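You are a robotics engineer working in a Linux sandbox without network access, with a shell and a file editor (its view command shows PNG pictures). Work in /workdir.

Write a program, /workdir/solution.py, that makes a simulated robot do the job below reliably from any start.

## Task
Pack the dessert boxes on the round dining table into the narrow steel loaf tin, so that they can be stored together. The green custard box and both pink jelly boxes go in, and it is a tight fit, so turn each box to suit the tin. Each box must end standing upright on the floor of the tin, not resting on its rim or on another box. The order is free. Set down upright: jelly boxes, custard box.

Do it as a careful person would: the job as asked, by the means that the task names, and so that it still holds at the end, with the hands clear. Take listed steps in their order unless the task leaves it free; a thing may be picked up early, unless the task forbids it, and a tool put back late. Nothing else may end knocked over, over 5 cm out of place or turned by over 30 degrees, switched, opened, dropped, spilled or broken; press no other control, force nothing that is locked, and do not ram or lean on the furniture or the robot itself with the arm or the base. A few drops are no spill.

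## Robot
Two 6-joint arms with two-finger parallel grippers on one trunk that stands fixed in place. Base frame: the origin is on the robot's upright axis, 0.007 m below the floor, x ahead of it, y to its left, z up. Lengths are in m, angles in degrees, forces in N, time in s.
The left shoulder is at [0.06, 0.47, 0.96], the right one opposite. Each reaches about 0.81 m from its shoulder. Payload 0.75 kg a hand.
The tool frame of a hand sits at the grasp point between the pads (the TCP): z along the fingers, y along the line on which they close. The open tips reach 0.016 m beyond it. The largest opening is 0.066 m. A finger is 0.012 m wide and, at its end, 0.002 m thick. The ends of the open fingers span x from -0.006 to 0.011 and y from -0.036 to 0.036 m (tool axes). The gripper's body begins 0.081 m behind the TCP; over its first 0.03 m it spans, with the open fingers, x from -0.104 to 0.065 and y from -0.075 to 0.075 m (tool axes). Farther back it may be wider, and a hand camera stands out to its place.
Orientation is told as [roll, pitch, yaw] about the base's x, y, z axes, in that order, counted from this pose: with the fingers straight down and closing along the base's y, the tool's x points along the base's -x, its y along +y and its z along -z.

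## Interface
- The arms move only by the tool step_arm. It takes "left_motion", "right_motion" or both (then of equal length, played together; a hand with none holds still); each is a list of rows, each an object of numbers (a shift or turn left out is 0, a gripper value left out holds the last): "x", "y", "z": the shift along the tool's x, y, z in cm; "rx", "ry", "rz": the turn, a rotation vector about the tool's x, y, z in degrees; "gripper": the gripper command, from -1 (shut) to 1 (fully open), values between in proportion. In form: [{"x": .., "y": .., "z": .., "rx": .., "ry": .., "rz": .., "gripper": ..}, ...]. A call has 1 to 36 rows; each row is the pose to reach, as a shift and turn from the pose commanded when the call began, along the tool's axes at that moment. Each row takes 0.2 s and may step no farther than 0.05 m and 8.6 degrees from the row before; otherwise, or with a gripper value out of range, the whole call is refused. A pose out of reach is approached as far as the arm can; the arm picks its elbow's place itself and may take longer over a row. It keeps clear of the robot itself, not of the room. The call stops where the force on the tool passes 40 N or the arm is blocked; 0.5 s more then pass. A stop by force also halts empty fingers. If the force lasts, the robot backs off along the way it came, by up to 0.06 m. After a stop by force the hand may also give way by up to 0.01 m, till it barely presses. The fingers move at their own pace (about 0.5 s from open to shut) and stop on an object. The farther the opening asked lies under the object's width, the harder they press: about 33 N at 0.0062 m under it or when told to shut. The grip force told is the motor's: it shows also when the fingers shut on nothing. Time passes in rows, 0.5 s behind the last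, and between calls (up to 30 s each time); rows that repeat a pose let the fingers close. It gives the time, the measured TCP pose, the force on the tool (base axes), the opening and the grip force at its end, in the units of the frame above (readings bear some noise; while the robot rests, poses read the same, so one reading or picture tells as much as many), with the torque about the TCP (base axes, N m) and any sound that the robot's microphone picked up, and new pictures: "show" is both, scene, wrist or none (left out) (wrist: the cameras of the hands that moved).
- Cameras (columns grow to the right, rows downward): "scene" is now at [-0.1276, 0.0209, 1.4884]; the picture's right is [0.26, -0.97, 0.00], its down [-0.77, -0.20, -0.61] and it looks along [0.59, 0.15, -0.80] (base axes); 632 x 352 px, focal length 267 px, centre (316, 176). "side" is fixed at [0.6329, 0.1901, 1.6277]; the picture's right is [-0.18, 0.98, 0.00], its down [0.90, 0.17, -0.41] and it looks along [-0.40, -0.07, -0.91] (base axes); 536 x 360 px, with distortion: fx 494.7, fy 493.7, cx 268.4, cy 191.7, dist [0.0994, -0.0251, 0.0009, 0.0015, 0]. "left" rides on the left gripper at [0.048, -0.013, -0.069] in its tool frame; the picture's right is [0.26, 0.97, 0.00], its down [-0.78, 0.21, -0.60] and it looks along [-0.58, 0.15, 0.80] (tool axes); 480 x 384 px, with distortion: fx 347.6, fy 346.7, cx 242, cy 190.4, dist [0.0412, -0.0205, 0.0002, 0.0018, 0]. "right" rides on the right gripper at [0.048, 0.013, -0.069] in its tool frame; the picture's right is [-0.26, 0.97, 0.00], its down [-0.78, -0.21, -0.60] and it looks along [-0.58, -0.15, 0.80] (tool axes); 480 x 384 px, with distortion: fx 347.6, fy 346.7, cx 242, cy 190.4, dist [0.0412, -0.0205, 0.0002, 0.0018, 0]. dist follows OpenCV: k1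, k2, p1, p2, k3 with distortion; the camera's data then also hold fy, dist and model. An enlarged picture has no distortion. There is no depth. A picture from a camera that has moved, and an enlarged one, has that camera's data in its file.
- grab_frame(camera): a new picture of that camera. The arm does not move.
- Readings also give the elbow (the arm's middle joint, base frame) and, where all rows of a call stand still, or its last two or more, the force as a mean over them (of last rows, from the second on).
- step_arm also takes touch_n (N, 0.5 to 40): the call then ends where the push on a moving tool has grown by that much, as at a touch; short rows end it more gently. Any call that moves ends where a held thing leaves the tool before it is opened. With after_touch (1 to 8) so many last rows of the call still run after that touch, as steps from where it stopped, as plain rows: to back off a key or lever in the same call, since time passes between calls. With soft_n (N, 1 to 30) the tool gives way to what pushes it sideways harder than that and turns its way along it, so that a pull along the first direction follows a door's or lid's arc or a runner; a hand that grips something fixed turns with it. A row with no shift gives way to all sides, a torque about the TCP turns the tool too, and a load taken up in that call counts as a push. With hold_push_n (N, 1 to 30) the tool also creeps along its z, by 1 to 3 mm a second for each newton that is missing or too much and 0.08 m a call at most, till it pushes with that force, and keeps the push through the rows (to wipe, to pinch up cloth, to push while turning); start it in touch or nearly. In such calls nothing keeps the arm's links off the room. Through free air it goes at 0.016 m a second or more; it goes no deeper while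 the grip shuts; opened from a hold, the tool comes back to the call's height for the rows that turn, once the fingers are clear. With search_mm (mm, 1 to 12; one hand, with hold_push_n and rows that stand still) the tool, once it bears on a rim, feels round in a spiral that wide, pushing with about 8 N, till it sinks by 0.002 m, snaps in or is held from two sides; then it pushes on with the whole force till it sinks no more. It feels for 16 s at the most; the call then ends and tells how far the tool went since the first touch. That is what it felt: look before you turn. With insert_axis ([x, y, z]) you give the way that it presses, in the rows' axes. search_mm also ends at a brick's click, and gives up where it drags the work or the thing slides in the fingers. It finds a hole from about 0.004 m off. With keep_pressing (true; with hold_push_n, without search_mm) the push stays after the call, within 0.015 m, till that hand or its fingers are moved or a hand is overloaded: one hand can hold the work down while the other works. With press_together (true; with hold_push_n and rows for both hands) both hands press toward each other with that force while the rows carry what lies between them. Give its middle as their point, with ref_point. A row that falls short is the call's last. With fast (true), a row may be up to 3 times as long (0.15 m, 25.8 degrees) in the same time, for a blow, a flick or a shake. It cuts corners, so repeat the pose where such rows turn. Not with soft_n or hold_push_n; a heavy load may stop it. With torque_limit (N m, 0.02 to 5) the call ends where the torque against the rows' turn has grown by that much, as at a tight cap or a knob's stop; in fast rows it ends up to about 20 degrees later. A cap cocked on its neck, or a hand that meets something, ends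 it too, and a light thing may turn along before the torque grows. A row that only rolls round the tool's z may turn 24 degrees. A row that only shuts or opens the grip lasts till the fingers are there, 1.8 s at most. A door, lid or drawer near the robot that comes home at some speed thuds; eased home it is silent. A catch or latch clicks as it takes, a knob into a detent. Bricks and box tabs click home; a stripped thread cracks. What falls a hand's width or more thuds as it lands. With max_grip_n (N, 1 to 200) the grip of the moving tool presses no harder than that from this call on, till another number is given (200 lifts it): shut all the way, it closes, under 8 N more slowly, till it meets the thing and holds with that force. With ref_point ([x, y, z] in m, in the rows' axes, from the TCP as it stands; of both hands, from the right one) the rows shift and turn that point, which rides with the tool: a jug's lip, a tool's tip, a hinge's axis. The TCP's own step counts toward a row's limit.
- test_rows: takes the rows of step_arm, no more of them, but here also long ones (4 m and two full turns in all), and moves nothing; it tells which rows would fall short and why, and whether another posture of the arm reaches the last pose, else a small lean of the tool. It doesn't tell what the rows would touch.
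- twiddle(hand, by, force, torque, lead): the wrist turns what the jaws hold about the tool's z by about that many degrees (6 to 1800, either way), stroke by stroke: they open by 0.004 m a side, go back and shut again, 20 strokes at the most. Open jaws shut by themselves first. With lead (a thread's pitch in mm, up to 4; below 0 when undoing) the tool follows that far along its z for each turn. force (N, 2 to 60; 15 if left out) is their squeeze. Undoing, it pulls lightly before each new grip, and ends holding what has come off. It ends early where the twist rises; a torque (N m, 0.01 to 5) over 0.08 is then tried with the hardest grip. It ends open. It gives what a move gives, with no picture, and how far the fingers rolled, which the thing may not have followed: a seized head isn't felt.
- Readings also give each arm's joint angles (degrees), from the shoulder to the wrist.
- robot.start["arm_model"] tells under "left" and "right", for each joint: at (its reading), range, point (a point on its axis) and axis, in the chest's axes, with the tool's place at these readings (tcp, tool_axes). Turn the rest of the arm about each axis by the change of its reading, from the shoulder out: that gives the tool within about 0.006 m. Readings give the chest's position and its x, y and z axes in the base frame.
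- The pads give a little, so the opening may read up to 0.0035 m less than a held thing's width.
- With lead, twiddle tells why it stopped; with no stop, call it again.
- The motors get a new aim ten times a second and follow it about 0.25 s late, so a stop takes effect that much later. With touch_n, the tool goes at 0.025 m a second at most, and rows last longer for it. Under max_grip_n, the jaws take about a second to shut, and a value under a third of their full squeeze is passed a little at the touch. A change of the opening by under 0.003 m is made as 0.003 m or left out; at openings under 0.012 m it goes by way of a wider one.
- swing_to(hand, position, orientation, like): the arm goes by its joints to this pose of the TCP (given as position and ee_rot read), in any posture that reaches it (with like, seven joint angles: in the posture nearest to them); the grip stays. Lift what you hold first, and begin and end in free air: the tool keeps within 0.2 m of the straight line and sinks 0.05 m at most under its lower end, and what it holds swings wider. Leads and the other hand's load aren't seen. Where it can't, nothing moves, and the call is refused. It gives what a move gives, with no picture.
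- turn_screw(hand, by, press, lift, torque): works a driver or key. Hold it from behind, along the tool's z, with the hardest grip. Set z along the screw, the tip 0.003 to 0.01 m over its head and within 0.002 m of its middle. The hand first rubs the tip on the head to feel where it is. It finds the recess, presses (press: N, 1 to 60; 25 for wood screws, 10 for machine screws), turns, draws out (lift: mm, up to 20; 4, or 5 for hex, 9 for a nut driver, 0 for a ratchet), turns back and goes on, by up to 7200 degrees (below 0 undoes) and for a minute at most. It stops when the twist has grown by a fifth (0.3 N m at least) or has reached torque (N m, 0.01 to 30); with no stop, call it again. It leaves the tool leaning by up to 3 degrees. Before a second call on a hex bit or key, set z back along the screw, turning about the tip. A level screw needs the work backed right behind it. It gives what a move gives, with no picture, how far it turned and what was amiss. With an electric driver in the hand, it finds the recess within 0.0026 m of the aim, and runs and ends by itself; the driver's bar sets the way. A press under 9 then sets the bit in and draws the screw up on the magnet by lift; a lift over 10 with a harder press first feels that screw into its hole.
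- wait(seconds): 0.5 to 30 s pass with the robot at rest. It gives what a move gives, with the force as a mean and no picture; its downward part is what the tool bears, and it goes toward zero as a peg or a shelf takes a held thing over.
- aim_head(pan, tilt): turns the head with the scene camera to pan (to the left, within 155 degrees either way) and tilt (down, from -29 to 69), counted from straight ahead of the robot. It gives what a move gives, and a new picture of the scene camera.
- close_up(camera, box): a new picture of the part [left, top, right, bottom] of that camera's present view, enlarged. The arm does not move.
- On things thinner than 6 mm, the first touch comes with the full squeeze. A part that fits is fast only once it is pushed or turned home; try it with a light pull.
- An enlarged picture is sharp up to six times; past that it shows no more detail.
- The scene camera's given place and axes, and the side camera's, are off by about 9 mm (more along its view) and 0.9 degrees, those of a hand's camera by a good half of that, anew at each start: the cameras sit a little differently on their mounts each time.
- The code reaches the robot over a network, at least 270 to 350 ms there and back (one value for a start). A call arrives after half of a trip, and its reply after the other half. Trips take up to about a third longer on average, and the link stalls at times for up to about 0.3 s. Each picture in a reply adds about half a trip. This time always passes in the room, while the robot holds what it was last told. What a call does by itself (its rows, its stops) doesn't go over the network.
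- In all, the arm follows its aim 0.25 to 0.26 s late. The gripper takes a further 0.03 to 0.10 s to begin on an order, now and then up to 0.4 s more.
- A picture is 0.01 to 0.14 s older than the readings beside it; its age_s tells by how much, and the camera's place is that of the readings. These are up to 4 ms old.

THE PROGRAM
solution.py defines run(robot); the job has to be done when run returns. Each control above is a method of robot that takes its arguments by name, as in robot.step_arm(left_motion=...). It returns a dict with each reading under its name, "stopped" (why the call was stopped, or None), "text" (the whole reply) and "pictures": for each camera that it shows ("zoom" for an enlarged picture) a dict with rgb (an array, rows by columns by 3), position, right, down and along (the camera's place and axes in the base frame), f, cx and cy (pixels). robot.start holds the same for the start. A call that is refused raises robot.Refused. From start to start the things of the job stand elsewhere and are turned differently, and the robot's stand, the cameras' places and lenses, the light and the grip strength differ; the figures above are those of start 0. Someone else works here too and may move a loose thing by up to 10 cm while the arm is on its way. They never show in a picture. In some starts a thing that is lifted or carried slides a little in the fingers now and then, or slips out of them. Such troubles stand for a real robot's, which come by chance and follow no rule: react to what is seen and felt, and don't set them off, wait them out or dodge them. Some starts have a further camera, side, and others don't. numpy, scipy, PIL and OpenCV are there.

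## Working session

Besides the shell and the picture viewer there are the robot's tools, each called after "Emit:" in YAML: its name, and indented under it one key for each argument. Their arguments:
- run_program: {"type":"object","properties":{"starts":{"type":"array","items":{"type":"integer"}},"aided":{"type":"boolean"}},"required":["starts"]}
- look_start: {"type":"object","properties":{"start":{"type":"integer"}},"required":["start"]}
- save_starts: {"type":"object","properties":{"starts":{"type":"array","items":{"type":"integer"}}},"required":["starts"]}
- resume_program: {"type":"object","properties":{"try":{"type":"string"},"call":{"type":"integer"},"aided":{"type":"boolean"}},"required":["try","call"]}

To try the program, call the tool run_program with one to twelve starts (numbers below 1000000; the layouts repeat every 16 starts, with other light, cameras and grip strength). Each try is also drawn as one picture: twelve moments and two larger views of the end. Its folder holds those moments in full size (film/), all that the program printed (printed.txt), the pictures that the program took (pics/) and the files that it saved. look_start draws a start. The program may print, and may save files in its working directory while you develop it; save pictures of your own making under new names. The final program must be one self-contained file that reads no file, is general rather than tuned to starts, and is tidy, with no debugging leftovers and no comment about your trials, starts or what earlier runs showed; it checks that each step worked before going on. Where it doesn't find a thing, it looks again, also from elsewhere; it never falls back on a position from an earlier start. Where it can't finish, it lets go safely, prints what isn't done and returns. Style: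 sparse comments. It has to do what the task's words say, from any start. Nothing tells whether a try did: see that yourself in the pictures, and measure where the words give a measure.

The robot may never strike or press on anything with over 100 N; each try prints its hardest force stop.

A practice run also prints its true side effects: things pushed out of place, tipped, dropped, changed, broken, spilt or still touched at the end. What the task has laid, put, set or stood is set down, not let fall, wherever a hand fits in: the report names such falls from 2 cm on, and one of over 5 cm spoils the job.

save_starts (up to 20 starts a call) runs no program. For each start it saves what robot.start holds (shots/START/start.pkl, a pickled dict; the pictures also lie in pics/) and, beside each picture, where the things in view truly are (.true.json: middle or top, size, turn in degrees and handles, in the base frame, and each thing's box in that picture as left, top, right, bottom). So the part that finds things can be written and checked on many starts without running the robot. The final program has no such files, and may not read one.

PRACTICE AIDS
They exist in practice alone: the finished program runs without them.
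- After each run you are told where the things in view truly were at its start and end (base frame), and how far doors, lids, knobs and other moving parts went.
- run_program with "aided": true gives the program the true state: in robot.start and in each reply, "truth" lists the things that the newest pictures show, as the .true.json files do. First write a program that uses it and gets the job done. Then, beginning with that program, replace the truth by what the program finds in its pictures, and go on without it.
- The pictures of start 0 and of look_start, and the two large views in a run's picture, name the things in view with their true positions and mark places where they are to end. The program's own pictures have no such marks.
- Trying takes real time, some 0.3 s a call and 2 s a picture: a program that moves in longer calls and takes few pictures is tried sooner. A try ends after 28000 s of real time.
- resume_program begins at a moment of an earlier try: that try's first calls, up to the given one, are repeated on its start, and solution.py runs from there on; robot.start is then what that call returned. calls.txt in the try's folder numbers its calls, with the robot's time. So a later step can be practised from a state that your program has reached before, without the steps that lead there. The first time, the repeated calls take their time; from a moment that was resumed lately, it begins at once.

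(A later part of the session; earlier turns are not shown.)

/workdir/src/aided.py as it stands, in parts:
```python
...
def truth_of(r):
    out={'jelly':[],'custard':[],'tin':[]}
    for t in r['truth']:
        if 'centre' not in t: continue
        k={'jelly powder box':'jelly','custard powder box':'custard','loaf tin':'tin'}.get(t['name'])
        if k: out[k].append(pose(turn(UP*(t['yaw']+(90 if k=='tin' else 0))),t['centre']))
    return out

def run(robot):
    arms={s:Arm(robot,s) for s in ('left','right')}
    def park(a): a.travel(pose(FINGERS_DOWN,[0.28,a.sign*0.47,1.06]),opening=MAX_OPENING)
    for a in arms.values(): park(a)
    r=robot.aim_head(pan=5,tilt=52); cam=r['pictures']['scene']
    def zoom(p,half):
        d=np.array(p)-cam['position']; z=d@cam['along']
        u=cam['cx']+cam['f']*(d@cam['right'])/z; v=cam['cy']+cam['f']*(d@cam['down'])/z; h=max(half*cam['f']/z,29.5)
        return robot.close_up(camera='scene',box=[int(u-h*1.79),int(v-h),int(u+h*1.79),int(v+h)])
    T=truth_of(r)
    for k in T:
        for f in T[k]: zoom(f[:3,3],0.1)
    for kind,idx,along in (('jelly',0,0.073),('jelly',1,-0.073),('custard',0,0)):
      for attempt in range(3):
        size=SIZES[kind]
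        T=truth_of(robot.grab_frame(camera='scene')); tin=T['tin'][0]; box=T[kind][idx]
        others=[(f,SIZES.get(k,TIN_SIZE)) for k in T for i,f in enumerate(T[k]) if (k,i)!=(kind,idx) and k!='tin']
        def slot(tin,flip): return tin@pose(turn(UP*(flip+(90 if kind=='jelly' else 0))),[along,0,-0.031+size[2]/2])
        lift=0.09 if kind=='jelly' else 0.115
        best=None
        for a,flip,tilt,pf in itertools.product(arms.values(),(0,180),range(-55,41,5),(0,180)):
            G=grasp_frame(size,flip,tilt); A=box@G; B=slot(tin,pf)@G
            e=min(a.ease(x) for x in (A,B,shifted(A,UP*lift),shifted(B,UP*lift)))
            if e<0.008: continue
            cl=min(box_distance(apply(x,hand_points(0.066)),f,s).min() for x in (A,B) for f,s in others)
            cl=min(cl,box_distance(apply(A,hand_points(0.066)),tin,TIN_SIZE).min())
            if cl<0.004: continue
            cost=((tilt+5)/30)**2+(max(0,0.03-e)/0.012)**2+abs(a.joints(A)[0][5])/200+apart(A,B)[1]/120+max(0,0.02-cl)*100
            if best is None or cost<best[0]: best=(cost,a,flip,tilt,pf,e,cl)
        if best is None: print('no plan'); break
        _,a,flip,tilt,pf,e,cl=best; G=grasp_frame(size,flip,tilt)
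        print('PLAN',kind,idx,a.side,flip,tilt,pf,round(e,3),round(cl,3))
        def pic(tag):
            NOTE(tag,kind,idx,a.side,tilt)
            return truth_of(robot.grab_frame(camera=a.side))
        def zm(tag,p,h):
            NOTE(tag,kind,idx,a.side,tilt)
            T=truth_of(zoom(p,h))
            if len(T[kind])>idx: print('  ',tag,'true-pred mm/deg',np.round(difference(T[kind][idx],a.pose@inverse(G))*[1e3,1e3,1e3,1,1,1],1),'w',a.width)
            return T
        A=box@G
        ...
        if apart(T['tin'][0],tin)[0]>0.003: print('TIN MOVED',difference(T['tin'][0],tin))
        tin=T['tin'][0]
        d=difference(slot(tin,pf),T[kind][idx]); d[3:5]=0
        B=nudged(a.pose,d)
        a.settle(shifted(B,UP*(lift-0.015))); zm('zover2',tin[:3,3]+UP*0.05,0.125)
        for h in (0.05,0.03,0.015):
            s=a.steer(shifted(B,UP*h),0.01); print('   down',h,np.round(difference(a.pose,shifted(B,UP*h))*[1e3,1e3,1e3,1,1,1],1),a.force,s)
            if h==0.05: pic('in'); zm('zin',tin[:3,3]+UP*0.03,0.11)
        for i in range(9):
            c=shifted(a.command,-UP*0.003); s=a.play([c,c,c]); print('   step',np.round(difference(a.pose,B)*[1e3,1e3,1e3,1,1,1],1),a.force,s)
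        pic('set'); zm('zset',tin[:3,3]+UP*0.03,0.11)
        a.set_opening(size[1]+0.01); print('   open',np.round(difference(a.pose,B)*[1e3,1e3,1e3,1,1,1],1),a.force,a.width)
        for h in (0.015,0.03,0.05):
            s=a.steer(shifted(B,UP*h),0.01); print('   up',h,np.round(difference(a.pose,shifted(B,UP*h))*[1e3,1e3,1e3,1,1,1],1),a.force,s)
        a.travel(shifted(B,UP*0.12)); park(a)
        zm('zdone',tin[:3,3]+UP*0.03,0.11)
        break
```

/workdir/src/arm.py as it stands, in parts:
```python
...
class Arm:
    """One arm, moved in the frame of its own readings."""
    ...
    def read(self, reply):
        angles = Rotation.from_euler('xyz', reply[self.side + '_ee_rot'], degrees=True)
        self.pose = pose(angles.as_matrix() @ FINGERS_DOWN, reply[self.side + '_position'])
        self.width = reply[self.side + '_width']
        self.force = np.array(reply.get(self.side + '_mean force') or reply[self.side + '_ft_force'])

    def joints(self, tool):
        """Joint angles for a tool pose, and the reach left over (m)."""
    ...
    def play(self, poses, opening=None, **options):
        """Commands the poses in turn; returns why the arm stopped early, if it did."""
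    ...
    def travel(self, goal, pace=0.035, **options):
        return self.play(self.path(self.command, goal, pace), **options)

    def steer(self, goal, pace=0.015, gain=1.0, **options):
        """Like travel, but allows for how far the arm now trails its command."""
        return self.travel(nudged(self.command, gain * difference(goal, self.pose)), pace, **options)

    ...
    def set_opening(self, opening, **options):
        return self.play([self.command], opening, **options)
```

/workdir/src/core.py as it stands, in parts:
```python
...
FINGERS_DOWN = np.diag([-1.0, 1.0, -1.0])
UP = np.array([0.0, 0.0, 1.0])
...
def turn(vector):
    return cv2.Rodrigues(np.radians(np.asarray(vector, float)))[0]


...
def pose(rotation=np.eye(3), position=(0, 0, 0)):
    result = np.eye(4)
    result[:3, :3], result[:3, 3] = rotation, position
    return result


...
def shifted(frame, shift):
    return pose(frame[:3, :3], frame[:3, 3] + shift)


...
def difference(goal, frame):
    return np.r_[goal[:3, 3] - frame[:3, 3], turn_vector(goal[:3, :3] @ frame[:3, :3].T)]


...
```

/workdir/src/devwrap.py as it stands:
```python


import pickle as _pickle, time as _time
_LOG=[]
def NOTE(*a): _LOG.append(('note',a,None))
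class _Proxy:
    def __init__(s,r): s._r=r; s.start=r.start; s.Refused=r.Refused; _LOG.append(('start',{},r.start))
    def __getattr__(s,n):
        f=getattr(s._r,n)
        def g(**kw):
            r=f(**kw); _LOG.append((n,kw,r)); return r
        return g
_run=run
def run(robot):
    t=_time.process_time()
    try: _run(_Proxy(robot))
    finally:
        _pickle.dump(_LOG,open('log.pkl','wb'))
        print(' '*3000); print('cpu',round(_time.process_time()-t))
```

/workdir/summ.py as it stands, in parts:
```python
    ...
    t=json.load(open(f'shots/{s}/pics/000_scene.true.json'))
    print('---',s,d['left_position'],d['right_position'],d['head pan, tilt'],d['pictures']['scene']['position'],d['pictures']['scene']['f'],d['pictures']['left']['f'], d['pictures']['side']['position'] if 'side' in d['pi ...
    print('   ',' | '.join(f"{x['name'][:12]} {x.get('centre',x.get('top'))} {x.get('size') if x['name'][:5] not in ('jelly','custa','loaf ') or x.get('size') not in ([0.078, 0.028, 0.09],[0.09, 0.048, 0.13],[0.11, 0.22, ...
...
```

View /workdir/pics/a.png

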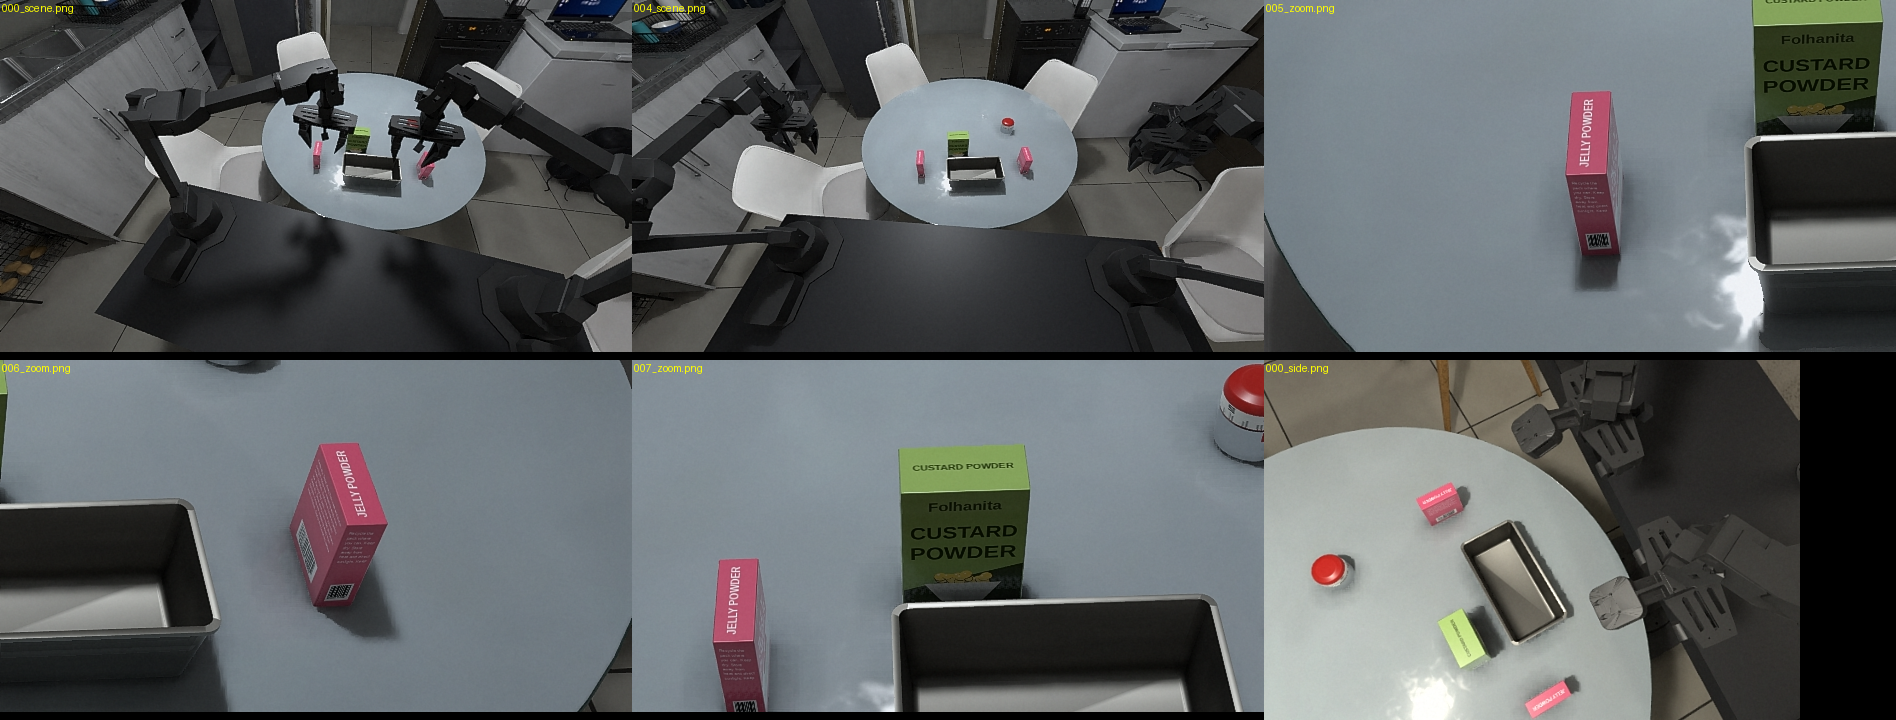

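```bash
cd /workdir; cat > logs.py <<'E'
import pickle,numpy as np,cv2
def pics(run):
    L=pickle.load(open(f'runs/{run}/log.pkl','rb')); note=None; out=[]; last=None
    for i,(n,k,r) in enumerate(L):
        if n=='note': note=k; continue
        if 'left_position' in r: last=r
        for cam,p in (r.get('pictures') or {}).items():
            out.append(dict(i=i,call=n,cam=cam,p=p,note=note,truth=r.get('truth'),r=last,kw=k))
        note=None
    return out
def sheet(ims,cols,path,h=None,labels=None):
    if h: ims=[cv2.resize(i,(int(i.shape[1]*h/i.shape[0]),h),interpolation=cv2.INTER_AREA) for i in ims]
    W=max(i.shape[1] for i in ims);H=max(i.shape[0] for i in ims)
    M=np.zeros((H*((len(ims)+cols-1)//cols),W*cols,3),np.uint8)
    for k,i in enumerate(ims):
        i=np.ascontiguousarray(i).copy()
        if labels: cv2.putText(i,str(labels[k]),(3,12),0,0.42,(255,255,0),1)
        M[k//cols*H:k//cols*H+i.shape[0],k%cols*W:k%cols*W+i.shape[1]]=i
    cv2.imwrite(path,M[...,::-1])
E
python3 -c "
from logs import *
P=[x for x in pics('003_start0') if x['note'] and x['note'][0] in ('look','pre','over','zover2','zset')]
sheet([x['p']['rgb'] if x['cam']!='zoom' else x['p']['rgb'][:,96:536] for x in P],5,'pics/a.png',280,[x['note'] for x in P])"
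```

```text
(no output)
```

View /workdir/pics/a.png

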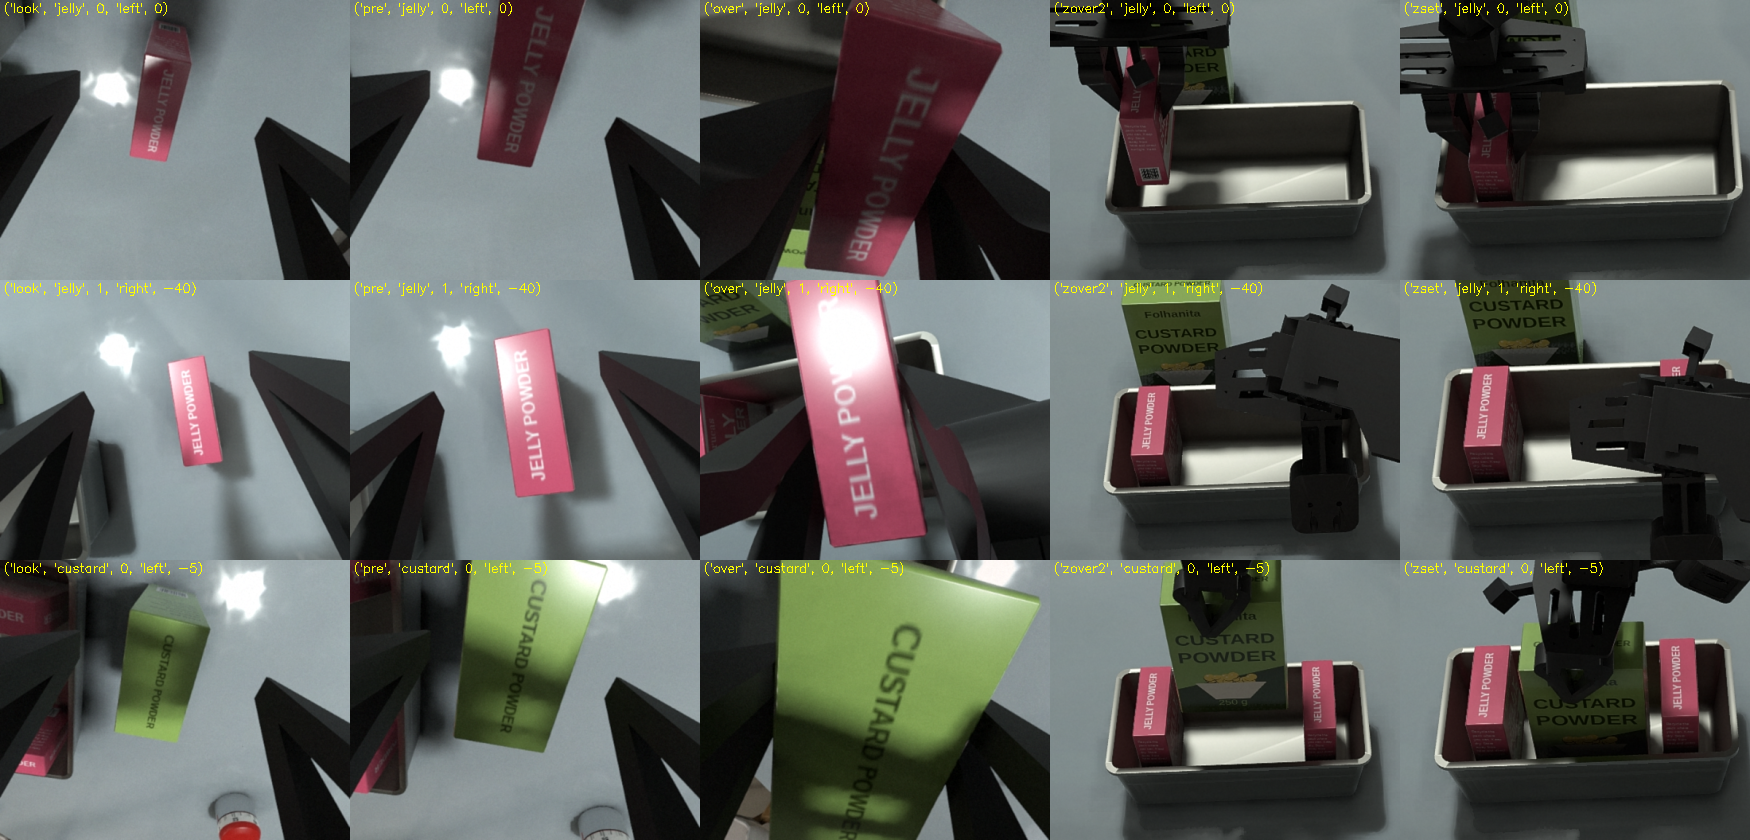

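```bash
cd /workdir; python3 - <<'E'
s=open('src/aided.py').read()
s=s.replace("""        if 'centre' not in t: continue
""","""        if t['name']=='loaf tin':
            if 'top' not in t: continue
            t=dict(t,centre=np.array(t['top'])+[0,0,0.031])
""")
s=s.replace("            cost=((tilt+5)/30)**2","            if kind=='jelly' and B[0,0]>0: continue\n            cost=((tilt+5)/30)**2")
s=s.replace("if e<0.008: continue","if e<0.007: continue")
s=s.replace("""'w',a.width)
            return T""","""'w',a.width,'tilt',[t['tilt'] for t in _LOG[-1][2]['truth'] if t['name'].startswith(kind)][idx])
            return T""")
old=s[s.index("        for i in range(9):"):s.index("        a.travel(shifted(B,UP*0.12))")]
new="""        zs=[a.pose[2,3]]; cs=[a.command]
        for i in range(14):
            c=shifted(a.command,-UP*0.003); s=a.play([c,c,c]); print('   step',np.round(difference(a.pose,B)*[1e3,1e3,1e3,1,1,1],1),a.force,s)
            zs.append(a.pose[2,3]); cs.append(c)
            if len(zs)>3 and zs[-4]-zs[-1]<0.003 and zs[-1]<B[2,3]+0.005: break
        a.travel(shifted(cs[-4],UP*0.004)); print('   relax',np.round(difference(a.pose,B)*[1e3,1e3,1e3,1,1,1],1),a.force)
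        zm('zset',tin[:3,3]+UP*0.03,0.11)
        a.set_opening(size[1]+0.012); print('   open',np.round(difference(a.pose,B)*[1e3,1e3,1e3,1,1,1],1),a.force,a.width)
        for h in (0.008,0.016,0.03,0.05):
            s=a.steer(shifted(B,UP*h),0.01); print('   up',h,np.round(difference(a.pose,shifted(B,UP*h))*[1e3,1e3,1e3,1,1,1],1),a.force,s)
"""
s=s.replace(old,new)
s=s.replace("r=robot.aim_head(pan=5,tilt=52)","r=robot.aim_head(pan=0,tilt=52)")
s=s.replace("    T=truth_of(r)\n","    T=truth_of(r); NOTE('survey'); zoom([0.45,0.05,0.8],0.28)\n")
open('src/aided.py','w').write(s)
s=open('src/devwrap.py').read()
s=s.replace("_LOG=[]\n","_LOG=[]\nimport builtins as _b\n_DBG=open('dbg.txt','w')\ndef print(*a):\n    _b.print(*a,file=_DBG,flush=True)\n    if str(a[0])[:1] not in ' P': _b.print(*a)\n")
s=s.replace("print(' '*3000); print('cpu'","print('cpu'")
s=s.replace("r=f(**kw); _LOG.append((n,kw,r)); return r","r=f(**kw); _LOG.append((n,kw,r))\n            extra=[l for l in r['text'].split('\\n') if 'sound' in l or 'heard' in l or 'stopped' in l]\n            if extra: print('!!',sum(x[0] not in ('note','start') for x in _LOG),extra)\n            return r")
open('src/devwrap.py','w').write(s)
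E
cat src/core.py src/arm.py src/aided.py src/devwrap.py > solution.py
```

```text
(no output)
```

Emit:
run_program:
  starts: [1,2,3,4,5,6,7,8,9,13,15,16]
  aided: true

```text
start 1: the program ran to its end; ended at 205 s after 175 calls; force stops 0; side effects: none; picture: runs/004_start1/film.png
truly, at the start (base frame, m): jelly powder box middle [0.378, 0.277, 0.8], turned 3.0 degrees; loaf tin top [0.34, 0.055, 0.759], turned 3.0 degrees; jelly powder box middle [0.401, -0.162, 0.8], turned 3.0 degrees; custard powder box middle [0.466, 0.122, 0.82], turned -87.0 degrees; loaf tin middle [0.34, 0.055, 0.79], turned 3.0 degrees; round dining table middle [0.639, 0.071, 0.378], turned -87.0 degrees
truly, at the end (base frame, m): jelly powder box middle [0.336, 0.129, 0.804], turned 5.0 degrees; loaf tin top [0.34, 0.054, 0.759], turned 3.0 degrees; jelly powder box middle [0.342, -0.021, 0.804], turned 3.0 degrees; custard powder box middle [0.338, 0.053, 0.824], turned -86.0 degrees
truly, parts that move: kitchen timer dial turns from 0 (shut) to 355 (open) degrees: 0 at the start, 0 to 0 on the way, 0 at the end
!! 123 ['stopped in row 5 (left hand): the held thing left the tool; the commanded pose is now the measured one']
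LOST lift stopped in row 5 (left hand): the held thing left the tool; the commanded pose is now the measured one
cpu 2

start 2: the program ran to its end; ended at 204 s after 173 calls; force stops 0; side effects: none; picture: runs/004_start2/film.png
truly, at the start (base frame, m): jelly powder box middle [0.43, 0.245, 0.79], turned -3.0 degrees; loaf tin top [0.367, 0.028, 0.749], turned -3.0 degrees; jelly powder box middle [0.404, -0.194, 0.79], turned -3.0 degrees; custard powder box middle [0.5, 0.081, 0.81], turned -93.0 degrees; loaf tin middle [0.367, 0.028, 0.78], turned -3.0 degrees; kitchen timer dial middle [0.655, -0.189, 0.793], turned to 0.0 degrees (shut 0.0, open 355.0); kitchen timer middle [0.655, -0.189, 0.763], turned -93.0 degrees
truly, at the end (base frame, m): jelly powder box middle [0.371, 0.103, 0.794], turned -3.0 degrees; loaf tin top [0.367, 0.028, 0.749], turned -3.0 degrees; jelly powder box middle [0.363, -0.046, 0.794], turned -2.0 degrees; custard powder box middle [0.366, 0.022, 0.814], turned -93.0 degrees
truly, parts that move: kitchen timer dial turns from 0 (shut) to 355 (open) degrees: 0 at the start, 0 to 0 on the way, 0 at the end
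!! 118 ['stopped in row 6 (left hand): the held thing left the tool; the commanded pose is now the measured one']
LOST lift stopped in row 6 (left hand): the held thing left the tool; the commanded pose is now the measured one
cpu 2

start 3: the program ran to its end; ended at 180 s after 152 calls; force stops 0; side effects: none; picture: runs/004_start3/film.png
truly, at the start (base frame, m): jelly powder box middle [0.425, 0.253, 0.793], turned 0.0 degrees; loaf tin top [0.375, 0.033, 0.752], turned 0.0 degrees; jelly powder box middle [0.424, -0.187, 0.793], turned 0.0 degrees; custard powder box middle [0.505, 0.092, 0.813], turned -90.0 degrees; loaf tin middle [0.375, 0.033, 0.783], turned 0.0 degrees
truly, at the end (base frame, m): jelly powder box middle [0.373, 0.109, 0.797], turned 0.0 degrees; loaf tin top [0.375, 0.033, 0.752], turned 0.0 degrees; jelly powder box middle [0.37, -0.042, 0.797], turned -1.0 degrees; custard powder box middle [0.376, 0.033, 0.817], turned -91.0 degrees
truly, parts that move: kitchen timer dial turns from 0 (shut) to 355 (open) degrees: 0 at the start, 0 to 0 on the way, 0 at the end
cpu 1

start 4: the program ran to its end; ended at 190 s after 154 calls; force stops 0; side effects: none; picture: runs/004_start4/film.png
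truly, at the start (base frame, m): jelly powder box middle [0.351, 0.318, 0.788], turned 5.0 degrees; loaf tin top [0.32, 0.095, 0.747], turned 5.0 degrees; jelly powder box middle [0.388, -0.12, 0.788], turned 5.0 degrees; custard powder box middle [0.444, 0.165, 0.808], turned -85.0 degrees; loaf tin middle [0.32, 0.095, 0.778], turned 5.0 degrees; kitchen timer dial middle [0.635, -0.079, 0.79], turned to 0.0 degrees (shut 0.0, open 355.0); kitchen timer middle [0.635, -0.079, 0.76], turned -85.0 degrees; round dining table middle [0.619, 0.12, 0.365], turned -85.0 degrees
truly, at the end (base frame, m): jelly powder box middle [0.315, 0.169, 0.792], turned 7.0 degrees; loaf tin top [0.32, 0.094, 0.747], turned 5.0 degrees; jelly powder box middle [0.327, 0.019, 0.792], turned 3.0 degrees; custard powder box middle [0.321, 0.095, 0.812], turned -83.0 degrees
truly, parts that move: kitchen timer dial turns from 0 (shut) to 355 (open) degrees: 0 at the start, 0 to 0 on the way, 0 at the end
cpu 1

start 5: the program ran to its end; ended at 206 s after 176 calls; force stops 0; side effects: none; picture: runs/004_start5/film.png
truly, at the start (base frame, m): jelly powder box middle [0.468, 0.339, 0.785], turned 4.0 degrees; loaf tin top [0.432, 0.117, 0.744], turned 4.0 degrees; jelly powder box middle [0.496, -0.1, 0.785], turned 4.0 degrees; custard powder box middle [0.558, 0.185, 0.805], turned -86.0 degrees; loaf tin middle [0.432, 0.117, 0.775], turned 4.0 degrees; kitchen timer dial middle [0.744, -0.064, 0.788], turned to 0.0 degrees (shut 0.0, open 355.0)
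truly, at the end (base frame, m): jelly powder box middle [0.427, 0.189, 0.789], turned 5.0 degrees; loaf tin top [0.432, 0.117, 0.744], turned 4.0 degrees; jelly powder box middle [0.439, 0.045, 0.789], turned 4.0 degrees; custard powder box middle [0.43, 0.117, 0.809], turned -85.0 degrees
truly, parts that move: kitchen timer dial turns from 0 (shut) to 355 (open) degrees: 0 at the start, 0 to 0 on the way, 0 at the end
!! 124 ['stopped in row 6 (left hand): the held thing left the tool; the commanded pose is now the measured one']
LOST lift stopped in row 6 (left hand): the held thing left the tool; the commanded pose is now the measured one
cpu 1

start 6: the program ran to its end; ended at 182 s after 155 calls; force stops 0; side effects: none; picture: runs/004_start6/film.png
truly, at the start (base frame, m): jelly powder box middle [0.408, 0.224, 0.792], turned 4.0 degrees; loaf tin top [0.374, 0.001, 0.751], turned 4.0 degrees; jelly powder box middle [0.439, -0.215, 0.792], turned 4.0 degrees; custard powder box middle [0.499, 0.07, 0.812], turned -86.0 degrees; loaf tin middle [0.374, 0.001, 0.782], turned 4.0 degrees; kitchen timer dial middle [0.687, -0.178, 0.794], turned to 0.0 degrees (shut 0.0, open 355.0); kitchen timer middle [0.687, -0.178, 0.764], turned -86.0 degrees
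truly, at the end (base frame, m): jelly powder box middle [0.37, 0.073, 0.796], turned 5.0 degrees; loaf tin top [0.374, 0.0, 0.751], turned 4.0 degrees; jelly powder box middle [0.379, -0.073, 0.796], turned 4.0 degrees; custard powder box middle [0.375, 0.001, 0.816], turned -85.0 degrees
truly, parts that move: kitchen timer dial turns from 0 (shut) to 355 (open) degrees: 0 at the start, 0 to 0 on the way, 0 at the end
cpu 1

start 7: the program ran to its end; ended at 185 s after 154 calls; force stops 0; side effects: none; picture: runs/004_start7/film.png
truly, at the start (base frame, m): jelly powder box middle [0.375, 0.33, 0.792], turned 2.0 degrees; loaf tin top [0.333, 0.108, 0.751], turned 2.0 degrees; jelly powder box middle [0.391, -0.11, 0.792], turned 2.0 degrees; custard powder box middle [0.461, 0.173, 0.812], turned -88.0 degrees; loaf tin middle [0.333, 0.108, 0.782], turned 2.0 degrees; kitchen timer dial middle [0.64, -0.081, 0.794], turned to 0.0 degrees (shut 0.0, open 355.0)
truly, at the end (base frame, m): jelly powder box middle [0.329, 0.182, 0.796], turned 1.0 degrees; loaf tin top [0.334, 0.108, 0.751], turned 2.0 degrees; jelly powder box middle [0.336, 0.037, 0.796], turned 1.0 degrees; custard powder box middle [0.332, 0.108, 0.816], turned -87.0 degrees
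truly, parts that move: kitchen timer dial turns from 0 (shut) to 355 (open) degrees: 0 at the start, 0 to 0 on the way, 0 at the end
cpu 1

start 8: the program ran to its end; ended at 197 s after 161 calls; force stops 0; side effects: none; picture: runs/004_start8/film.png
truly, at the start (base frame, m): jelly powder box middle [0.473, 0.319, 0.797], turned 4.0 degrees; loaf tin top [0.439, 0.096, 0.756], turned 4.0 degrees; jelly powder box middle [0.505, -0.119, 0.797], turned 4.0 degrees; custard powder box middle [0.564, 0.166, 0.817], turned -86.0 degrees; loaf tin middle [0.439, 0.096, 0.787], turned 4.0 degrees
truly, at the end (base frame, m): jelly powder box middle [0.433, 0.171, 0.801], turned 4.0 degrees; loaf tin top [0.439, 0.096, 0.756], turned 4.0 degrees; jelly powder box middle [0.447, 0.029, 0.801], turned 4.0 degrees; custard powder box middle [0.439, 0.096, 0.821], turned -85.0 degrees
truly, parts that move: kitchen timer dial turns from 0 (shut) to 355 (open) degrees: 0 at the start, 0 to 0 on the way, 0 at the end
cpu 1

start 9: the program ran to its end; ended at 190 s after 156 calls; force stops 0; side effects: none; picture: runs/004_start9/film.png
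truly, at the start (base frame, m): jelly powder box middle [0.447, 0.289, 0.787], turned -2.0 degrees; loaf tin top [0.388, 0.072, 0.746], turned -2.0 degrees; jelly powder box middle [0.429, -0.15, 0.787], turned -2.0 degrees; custard powder box middle [0.52, 0.126, 0.807], turned -92.0 degrees; loaf tin middle [0.388, 0.072, 0.777], turned -2.0 degrees; kitchen timer dial middle [0.679, -0.141, 0.79], turned to 0.0 degrees (shut 0.0, open 355.0); kitchen timer middle [0.679, -0.141, 0.759], turned -92.0 degrees
truly, at the end (base frame, m): jelly powder box middle [0.391, 0.144, 0.791], turned 1.0 degrees; loaf tin top [0.388, 0.071, 0.746], turned -2.0 degrees; jelly powder box middle [0.384, -0.005, 0.791], turned -2.0 degrees; custard powder box middle [0.392, 0.071, 0.811], turned -91.0 degrees
truly, parts that move: kitchen timer dial turns from 0 (shut) to 355 (open) degrees: 0 at the start, 0 to 0 on the way, 0 at the end
cpu 1

start 13: the program ran to its end; ended at 187 s after 159 calls; force stops 0; side effects: none; picture: runs/004_start13/film.png
truly, at the start (base frame, m): jelly powder box middle [0.423, 0.349, 0.795], turned 5.0 degrees; loaf tin top [0.39, 0.126, 0.754], turned 5.0 degrees; jelly powder box middle [0.457, -0.09, 0.795], turned 5.0 degrees; custard powder box middle [0.515, 0.196, 0.815], turned -85.0 degrees; loaf tin middle [0.39, 0.126, 0.785], turned 5.0 degrees; kitchen timer dial middle [0.705, -0.05, 0.797], turned to 0.0 degrees (shut 0.0, open 355.0)
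truly, at the end (base frame, m): jelly powder box middle [0.384, 0.199, 0.799], turned 6.0 degrees; loaf tin top [0.391, 0.125, 0.754], turned 5.0 degrees; jelly powder box middle [0.397, 0.049, 0.799], turned 5.0 degrees; custard powder box middle [0.389, 0.125, 0.819], turned -85.0 degrees
truly, parts that move: kitchen timer dial turns from 0 (shut) to 355 (open) degrees: 0 at the start, 0 to 0 on the way, 0 at the end
cpu 1

start 15: the program ran to its end; ended at 207 s after 173 calls; force stops 0; side effects: none; picture: runs/004_start15/film.png
truly, at the start (base frame, m): jelly powder box middle [0.46, 0.183, 0.803], turned 7.0 degrees; loaf tin top [0.436, -0.042, 0.762], turned 7.0 degrees; jelly powder box middle [0.511, -0.254, 0.803], turned 7.0 degrees; custard powder box middle [0.558, 0.033, 0.823], turned -83.0 degrees; loaf tin middle [0.436, -0.042, 0.793], turned 7.0 degrees
truly, at the end (base frame, m): jelly powder box middle [0.428, 0.032, 0.807], turned 8.0 degrees; loaf tin top [0.436, -0.042, 0.762], turned 7.0 degrees; jelly powder box middle [0.444, -0.116, 0.807], turned 6.0 degrees; custard powder box middle [0.434, -0.043, 0.827], turned -83.0 degrees
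truly, parts that move: kitchen timer dial turns from 0 (shut) to 355 (open) degrees: 0 at the start, 0 to 0 on the way, 0 at the end
!! 75 ['stopped in row 5 (right hand): the held thing left the tool; the commanded pose is now the measured one']
LOST lift stopped in row 5 (right hand): the held thing left the tool; the commanded pose is now the measured one
cpu 1

start 16: the program ran to its end; ended at 179 s after 154 calls; force stops 0; side effects: none; picture: runs/004_start16/film.png
truly, at the start (base frame, m): jelly powder box middle [0.413, 0.368, 0.798], turned 7.0 degrees; loaf tin top [0.389, 0.144, 0.757], turned 7.0 degrees; jelly powder box middle [0.465, -0.069, 0.798], turned 7.0 degrees; custard powder box middle [0.511, 0.219, 0.818], turned -83.0 degrees; loaf tin middle [0.389, 0.144, 0.788], turned 7.0 degrees; kitchen timer dial middle [0.711, -0.019, 0.8], turned to 0.0 degrees (shut 0.0, open 355.0); kitchen timer middle [0.711, -0.019, 0.77], turned -83.0 degrees
truly, at the end (base frame, m): jelly powder box middle [0.379, 0.218, 0.802], turned 6.0 degrees; loaf tin top [0.389, 0.143, 0.757], turned 7.0 degrees; jelly powder box middle [0.399, 0.068, 0.802], turned 7.0 degrees; custard powder box middle [0.388, 0.145, 0.822], turned -84.0 degrees; loaf tin middle [0.389, 0.143, 0.788], turned 7.0 degrees
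truly, parts that move: kitchen timer dial turns from 0 (shut) to 355 (open) degrees: 0 at the start, 0 to 0 on the way, 0 at the end
cpu 1
```

```bash
cd /workdir; python3 - <<'E'
import re,glob
for s in [1,2,3,4,5,6,7,8,9,13,15,16]:
    line=''
    for l in open(f'runs/004_start{s}/dbg.txt'):
        if l.startswith('PLAN'): print(line) if line else None; line=f'{s} '+' '.join(x[:4] for x in l.split()[1:6])
        m=re.match(r'\s+(zshut|zlifted|zover2) .*\[(.*)\].*tilt (\d+)',l)
        if m:
            v=[float(x) for x in m[2].split()]; line+=f' | {v[0]:.0f} {v[1]:.0f} {v[2]:.0f} y{v[5]:.0f} t{m[3]}'
    print(line)
E
python3 -c "
import pickle
L=[x for x in pickle.load(open('runs/004_start15/log.pkl','rb')) if x[0] not in('note','start')]
print(L[71][2]['right_position'],L[71][2]['right_finger_force']);print([l for l in L[74][2]['text'].split('\n') if not l.startswith(('left','chest'))]); print(list(L[74][2]))"; grep -A16 "zin" runs/004_start8/dbg.txt | tail -42 | cut -c1-90 | head -18
```

```text
1 jell 0 left 0 0 | 0 0 1 y1 t0 | -1 -2 1 y1 t2 | -2 -0 2 y1 t1
1 jell 1 righ 0 -5 | 2 4 4 y0 t2 | 3 5 4 y2 t2 | 1 6 4 y2 t1
1 cust 0 left 0 0 | -1 -3 7 y1 t0 | -11 5 -90 y4 t0
1 cust 0 left 0 0 | -2 -1 2 y-0 t0 | -2 -2 2 y-1 t3 | -5 0 -3 y2 t2
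2 jell 0 left 0 0 | 2 3 3 y0 t0 | 2 4 4 y1 t2 | 3 6 4 y1 t2
2 jell 1 righ 0 -5 | 3 -1 4 y0 t1 | 3 -1 6 y-0 t1 | 3 -1 5 y-0 t1
2 cust 0 left 180 -25 | -0 -1 2 y-0 t0 | -7 -4 -106 y-4 t0
2 cust 0 left 180 -20 | -0 0 2 y0 t0 | 0 2 2 y0 t2 | 1 3 2 y1 t1
3 jell 0 left 0 0 | 1 3 3 y-2 t0 | 1 3 4 y-2 t3 | 2 3 2 y-2 t1
3 jell 1 righ 0 -5 | 2 -4 4 y-1 t3 | 2 -3 5 y-0 t2 | 4 -6 6 y-0 t2
3 cust 0 left 180 -20 | -0 0 2 y-0 t0 | 0 1 2 y0 t4 | 1 1 2 y-0 t1
4 jell 0 left 0 0 | 0 -1 2 y1 t0 | -2 -4 2 y1 t2 | -3 -3 3 y2 t1
4 jell 1 righ 0 0 | -0 -5 4 y-1 t5 | -2 -3 4 y0 t3 | 1 -5 4 y1 t3
4 cust 0 left 0 -5 | -2 0 2 y0 t1 | -3 -1 3 y-1 t3 | -5 -0 2 y-0 t1
5 jell 0 left 0 0 | -1 0 1 y0 t1 | -1 -1 3 y0 t2 | -1 2 2 y-0 t1
5 jell 1 righ 0 35 | 0 2 2 y-0 t2 | 0 1 2 y-0 t4 | -0 1 4 y0 t1
5 cust 0 left 180 -20 | 2 -0 4 y0 t1 | -8 3 -91 y-0 t0
5 cust 0 left 180 -15 | 2 0 0 y-0 t1 | -0 -0 -2 y-1 t4 | -0 0 -5 y0 t2
6 jell 0 left 0 0 | 0 -4 2 y1 t1 | -0 -5 3 y1 t2 | -2 -6 3 y1 t0
6 jell 1 righ 0 -5 | 0 3 2 y3 t1 | 0 2 3 y3 t2 | -1 3 4 y4 t1
6 cust 0 left 180 -25 | 0 -0 4 y-0 t0 | -1 -2 5 y-1 t3 | -2 -3 5 y-1 t1
7 jell 0 left 0 0 | 1 2 3 y-0 t0 | 0 1 4 y-1 t2 | 2 4 3 y-1 t1
7 jell 1 righ 0 10 | 0 -2 3 y-1 t4 | -0 -2 3 y-1 t2 | -0 -3 -1 y-4 t3
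7 cust 0 left 0 -5 | 0 -1 2 y-0 t0 | -1 -1 3 y-3 t4 | -0 -0 2 y-2 t1
8 jell 0 left 0 0 | 2 -2 2 y0 t1 | 1 -0 3 y1 t2 | 0 -2 2 y1 t1
8 jell 1 righ 0 30 | 1 -0 3 y-0 t1 | 2 -1 -0 y-3 t1 | 2 -0 0 y-3 t2
8 cust 0 left 180 -25 | -2 -1 0 y-0 t0 | -0 -0 1 y0 t3 | -1 -1 2 y-0 t2
9 jell 0 left 0 0 | 1 -2 3 y2 t0 | 0 -3 4 y2 t1 | -2 -3 4 y2 t1
9 jell 1 righ 0 5 | 3 -7 5 y-1 t2 | 3 -6 6 y-1 t1 | 5 -8 6 y-1 t2
9 cust 0 left 180 -20 | 3 0 2 y0 t1 | 0 -0 3 y-2 t3 | -1 -1 2 y-0 t1
13 jell 0 left 0 0 | 0 -1 1 y-0 t0 | 0 -1 2 y0 t2 | -1 -1 1 y0 t1
13 jell 1 righ 0 30 | 3 -1 3 y0 t1 | 3 -0 5 y-0 t1 | 3 -1 2 y-0 t1
13 cust 0 left 0 0 | -0 1 2 y-0 t1 | -0 1 3 y-0 t3 | -1 1 3 y0 t0
15 jell 0 left 0 10 | 2 2 3 y-1 t3 | 2 3 3 y-1 t2 | 4 3 5 y-1 t3
15 jell 1 righ 0 -5 | 1 1 4 y-0 t1 | -18 8 -81 y1 t0
15 jell 1 righ 0 -5 | 1 1 4 y-1 t0 | 1 2 6 y0 t2 | 0 1 6 y0 t0
15 cust 0 left 180 -50 | 1 1 2 y-1 t0 | 2 1 2 y-1 t3 | 2 -1 -0 y-1 t4
16 jell 0 left 0 0 | -2 2 2 y-2 t0 | -1 2 2 y-2 t2 | 0 5 1 y-2 t1
16 jell 1 righ 0 40 | 2 -0 2 y0 t0 | 2 1 3 y1 t2 | 2 1 2 y1 t1
16 cust 0 left 0 -5 | 1 -1 6 y0 t0 | 2 -1 8 y-0 t1 | 2 1 6 y-0 t1
[0.51, -0.2545, 0.8269] 16.2
['t: 90.0', 'right_position: [0.5078, -0.2568, 0.9108]', 'right_ee_rot: [-1.0, 7.5, 7.1]', 'right_ft_force: [12.0, 4.4, 3.3]', 'right_torque: [-0.05, 0.33, -0.01]', 'right_width: 0.0', 'right_finger_force: 0.0', 'right_joint angles: [24.9, 36.8, 0.0, 64.0, 1.4, 86.7, 17.5]', 'right_elbow: [0.266, -0.3741, 1.165]', "right joints allow a turn about the tool's z of: [150.0, -190.0]", 'head pan, tilt: [0.1, 52.1]', 'stopped in row 5 (right hand): the held thing left the tool; the commanded pose is now the measured one']
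['stopped', 'text', 't', 'left_position', 'left_ee_rot', 'left_ft_force', 'left_torque', 'left_width', 'left_finger_force', 'left_joint angles', 'left_elbow', 'right_position', 'right_ee_rot', 'right_ft_force', 'right_torque', 'right_width', 'right_finger_force', 'right_joint angles', 'right_elbow', "right joints allow a turn about the tool's z of", 'chest position', 'chest axes', 'head pan, tilt', 'stopped in row 5 (right hand)', 'truth', 'pictures']
   zset true-pred mm/deg [ 0.5 -2.9  2.8 -0.4  0.2  0.6] w 0.0272 tilt 0
   open [-0.5  1.8  0.5  0.1  0.1  0.1] [-2.14  0.9   0.31] 0.0401
   up 0.008 [-2.7  3.1 -7.   0.8  0.6  0.1] [-7.5  6.2 -3.4] None
   up 0.016 [ -2.4   1.5 -10.3   0.8   1.   -0.2] [-1.5  1.4 -8.3] None
   up 0.03 [-0.  -0.6 -0.2  0.1  0.2 -0.2] [-0.5 -0.7 -9.2] None
   up 0.05 [ 0.7 -1.2 -0.6  0.1  0.1 -0.1] [ 0.  -0.7 -7.8] None
--
   zin true-pred mm/deg [ 1.4 -0.1 -3.8 -0.  -0.6 -3. ] w 0.0271 tilt 3
   down 0.03 [ 1.6  1.  18.2  1.5 -1.   0.1] [ 7.6 13.4  2.3] None
   down 0.015 [ 0.8 -1.4  4.4  0.  -0.1 -0.2] [-10.1 -18.7   1.1] None
   step [ 1.  -1.6 16.4  0.  -0.  -0.1] [-12.95 -22.63   1.8 ] None
   step [ 1.6  0.1 16.2  0.4 -0.3 -0.1] [-4.85 -8.42  3.11] None
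   step [ 1.8  0.3 13.8  0.5 -0.3 -0.3] [-2.51 -4.58  3.91] None
   step [ 2.3  1.4 13.1  0.8 -0.4 -0.2] [2.1  4.03 4.8 ] None
   step [ 2.3  1.2  9.7  0.8 -0.4 -0.3] [3.55 6.34 5.11] None
   step [ 2.4  1.2  7.6  0.9 -0.5 -0.3] [3.58 6.64 5.13] None
   step [ 2.6  1.5  5.8  0.9 -0.6 -0.2] [3.81 6.68 6.38] None
   step [ 3.2  1.6  5.4  1.  -0.8 -0. ] [2.2  3.78 7.11] None
```

```bash
cd /workdir; cat src/core.py src/arm.py > lib.py; cat > fric.py <<'E'
import pickle,numpy as np,cv2
from lib import *
np.set_printoptions(precision=2,suppress=True,linewidth=150)
class R: pass
img=np.full((900,1800,3),255,np.uint8); row=0
for s in [3,4,6,7,8,9,13,16]:
    L=[x for x in pickle.load(open(f'runs/004_start{s}/log.pkl','rb')) if x[0]!='note']
    r=R(); r.start=L[0][2]
    for side in ('left','right'):
        a=Arm(r,side); D=[]; prev=a.joints(a.pose)[0]
        a.command=pose(FINGERS_DOWN,a.pose[:3,3])
        for n,k,rep in L:
            if n=='step_arm' and side+'_motion' in k:
                w=k[side+'_motion'][-1]
                a.command=a.command@pose(turn([w['rx'],w['ry'],w['rz']]),np.array([w['x'],w['y'],w['z']])/100)
                a.read(rep); q=a.joints(a.pose)[0]; qc=a.joints(a.command)[0]
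                D.append((qc-q,q-prev,q,len(k[side+'_motion']))); prev=q
        e=np.array([d[0] for d in D]); m=np.array([d[1] for d in D])
        up=np.array([np.median(e[m[:,j]>.15,j]) for j in range(6)]); dn=np.array([np.median(e[m[:,j]<-.15,j]) for j in range(6)])
        print(s,side,'half',(up-dn)/2,'mid',(up+dn)/2)
        if s in (4,8) :
            for j in range(6):
                ox,oy=j*300+150,row*225+112
                cv2.line(img,(ox-140,oy),(ox+140,oy),(200,200,200)); cv2.line(img,(ox,oy-100),(ox,oy+100),(200,200,200))
                for ee,mm in zip(e[:,j],m[:,j]): cv2.circle(img,(int(ox+np.arcsinh(mm*5)*20),int(oy-ee*50)),2,(0,0,200),-1)
            row+=1
cv2.imwrite('pics/a.png',cv2.resize(img,None,fx=.7,fy=.7,interpolation=cv2.INTER_AREA))
E
python3 fric.py 2>/dev/null
```

```text
3 left half [0.06 1.3  0.5  0.1  0.31 0.14] mid [-0.06 -1.02  0.11 -0.28 -0.74  0.09]
3 right half [0.16 1.01 0.61 0.18 0.22 0.15] mid [ 0.01 -0.66  0.05 -0.05 -0.54  0.  ]
4 left half [0.11 1.11 0.47 0.05 0.3  0.08] mid [ 0.02 -0.4  -0.01 -0.09 -0.68 -0.19]
4 right half [ 0.06  1.24  0.21 -0.09  0.08 -0.01] mid [ 0.03 -0.73  0.36 -0.06 -0.92  0.18]
6 left half [0.16 1.06 0.39 0.14 0.27 0.3 ] mid [-0.01 -0.77  0.1  -0.23 -0.88  0.19]
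6 right half [0.11 1.37 0.18 0.18 0.06 0.11] mid [-0.11 -0.81  0.38 -0.01 -0.82 -0.03]
7 left half [ 0.11  0.98  0.38 -0.01  0.26  0.13] mid [-0.   -0.73  0.05 -0.04 -0.62 -0.07]
7 right half [0.12 1.15 0.27 0.18 0.12 0.23] mid [ 0.06 -0.67  0.26 -0.17 -1.16  0.38]
8 left half [0.23 1.26 0.33 0.13 0.12 0.19] mid [-0.02 -1.04  0.23 -0.31 -0.61  0.33]
8 right half [0.1  1.29 0.27 0.13 0.11 0.12] mid [ 0.06 -0.59 -0.36 -0.42 -0.61  0.37]
9 left half [0.16 1.18 0.34 0.07 0.22 0.26] mid [ 0.06 -0.75  0.15 -0.15 -0.56  0.08]
9 right half [0.22 1.05 0.4  0.07 0.19 0.05] mid [-0.03 -0.69  0.41 -0.23 -0.9   0.22]
13 left half [0.19 1.07 0.46 0.04 0.22 0.18] mid [ 0.04 -0.82  0.14 -0.09 -0.75 -0.03]
13 right half [ 0.15  1.58 -0.08  0.15 -0.13  0.12] mid [-0.02 -0.85  0.75 -0.63 -1.11  0.74]
16 left half [0.04 1.02 0.39 0.04 0.3  0.05] mid [-0.   -0.61 -0.02 -0.15 -0.52 -0.04]
16 right half [ 0.07  1.5   0.17  0.1  -0.01  0.1 ] mid [ 0.04 -0.58  0.01 -0.59 -0.7   0.86]
```

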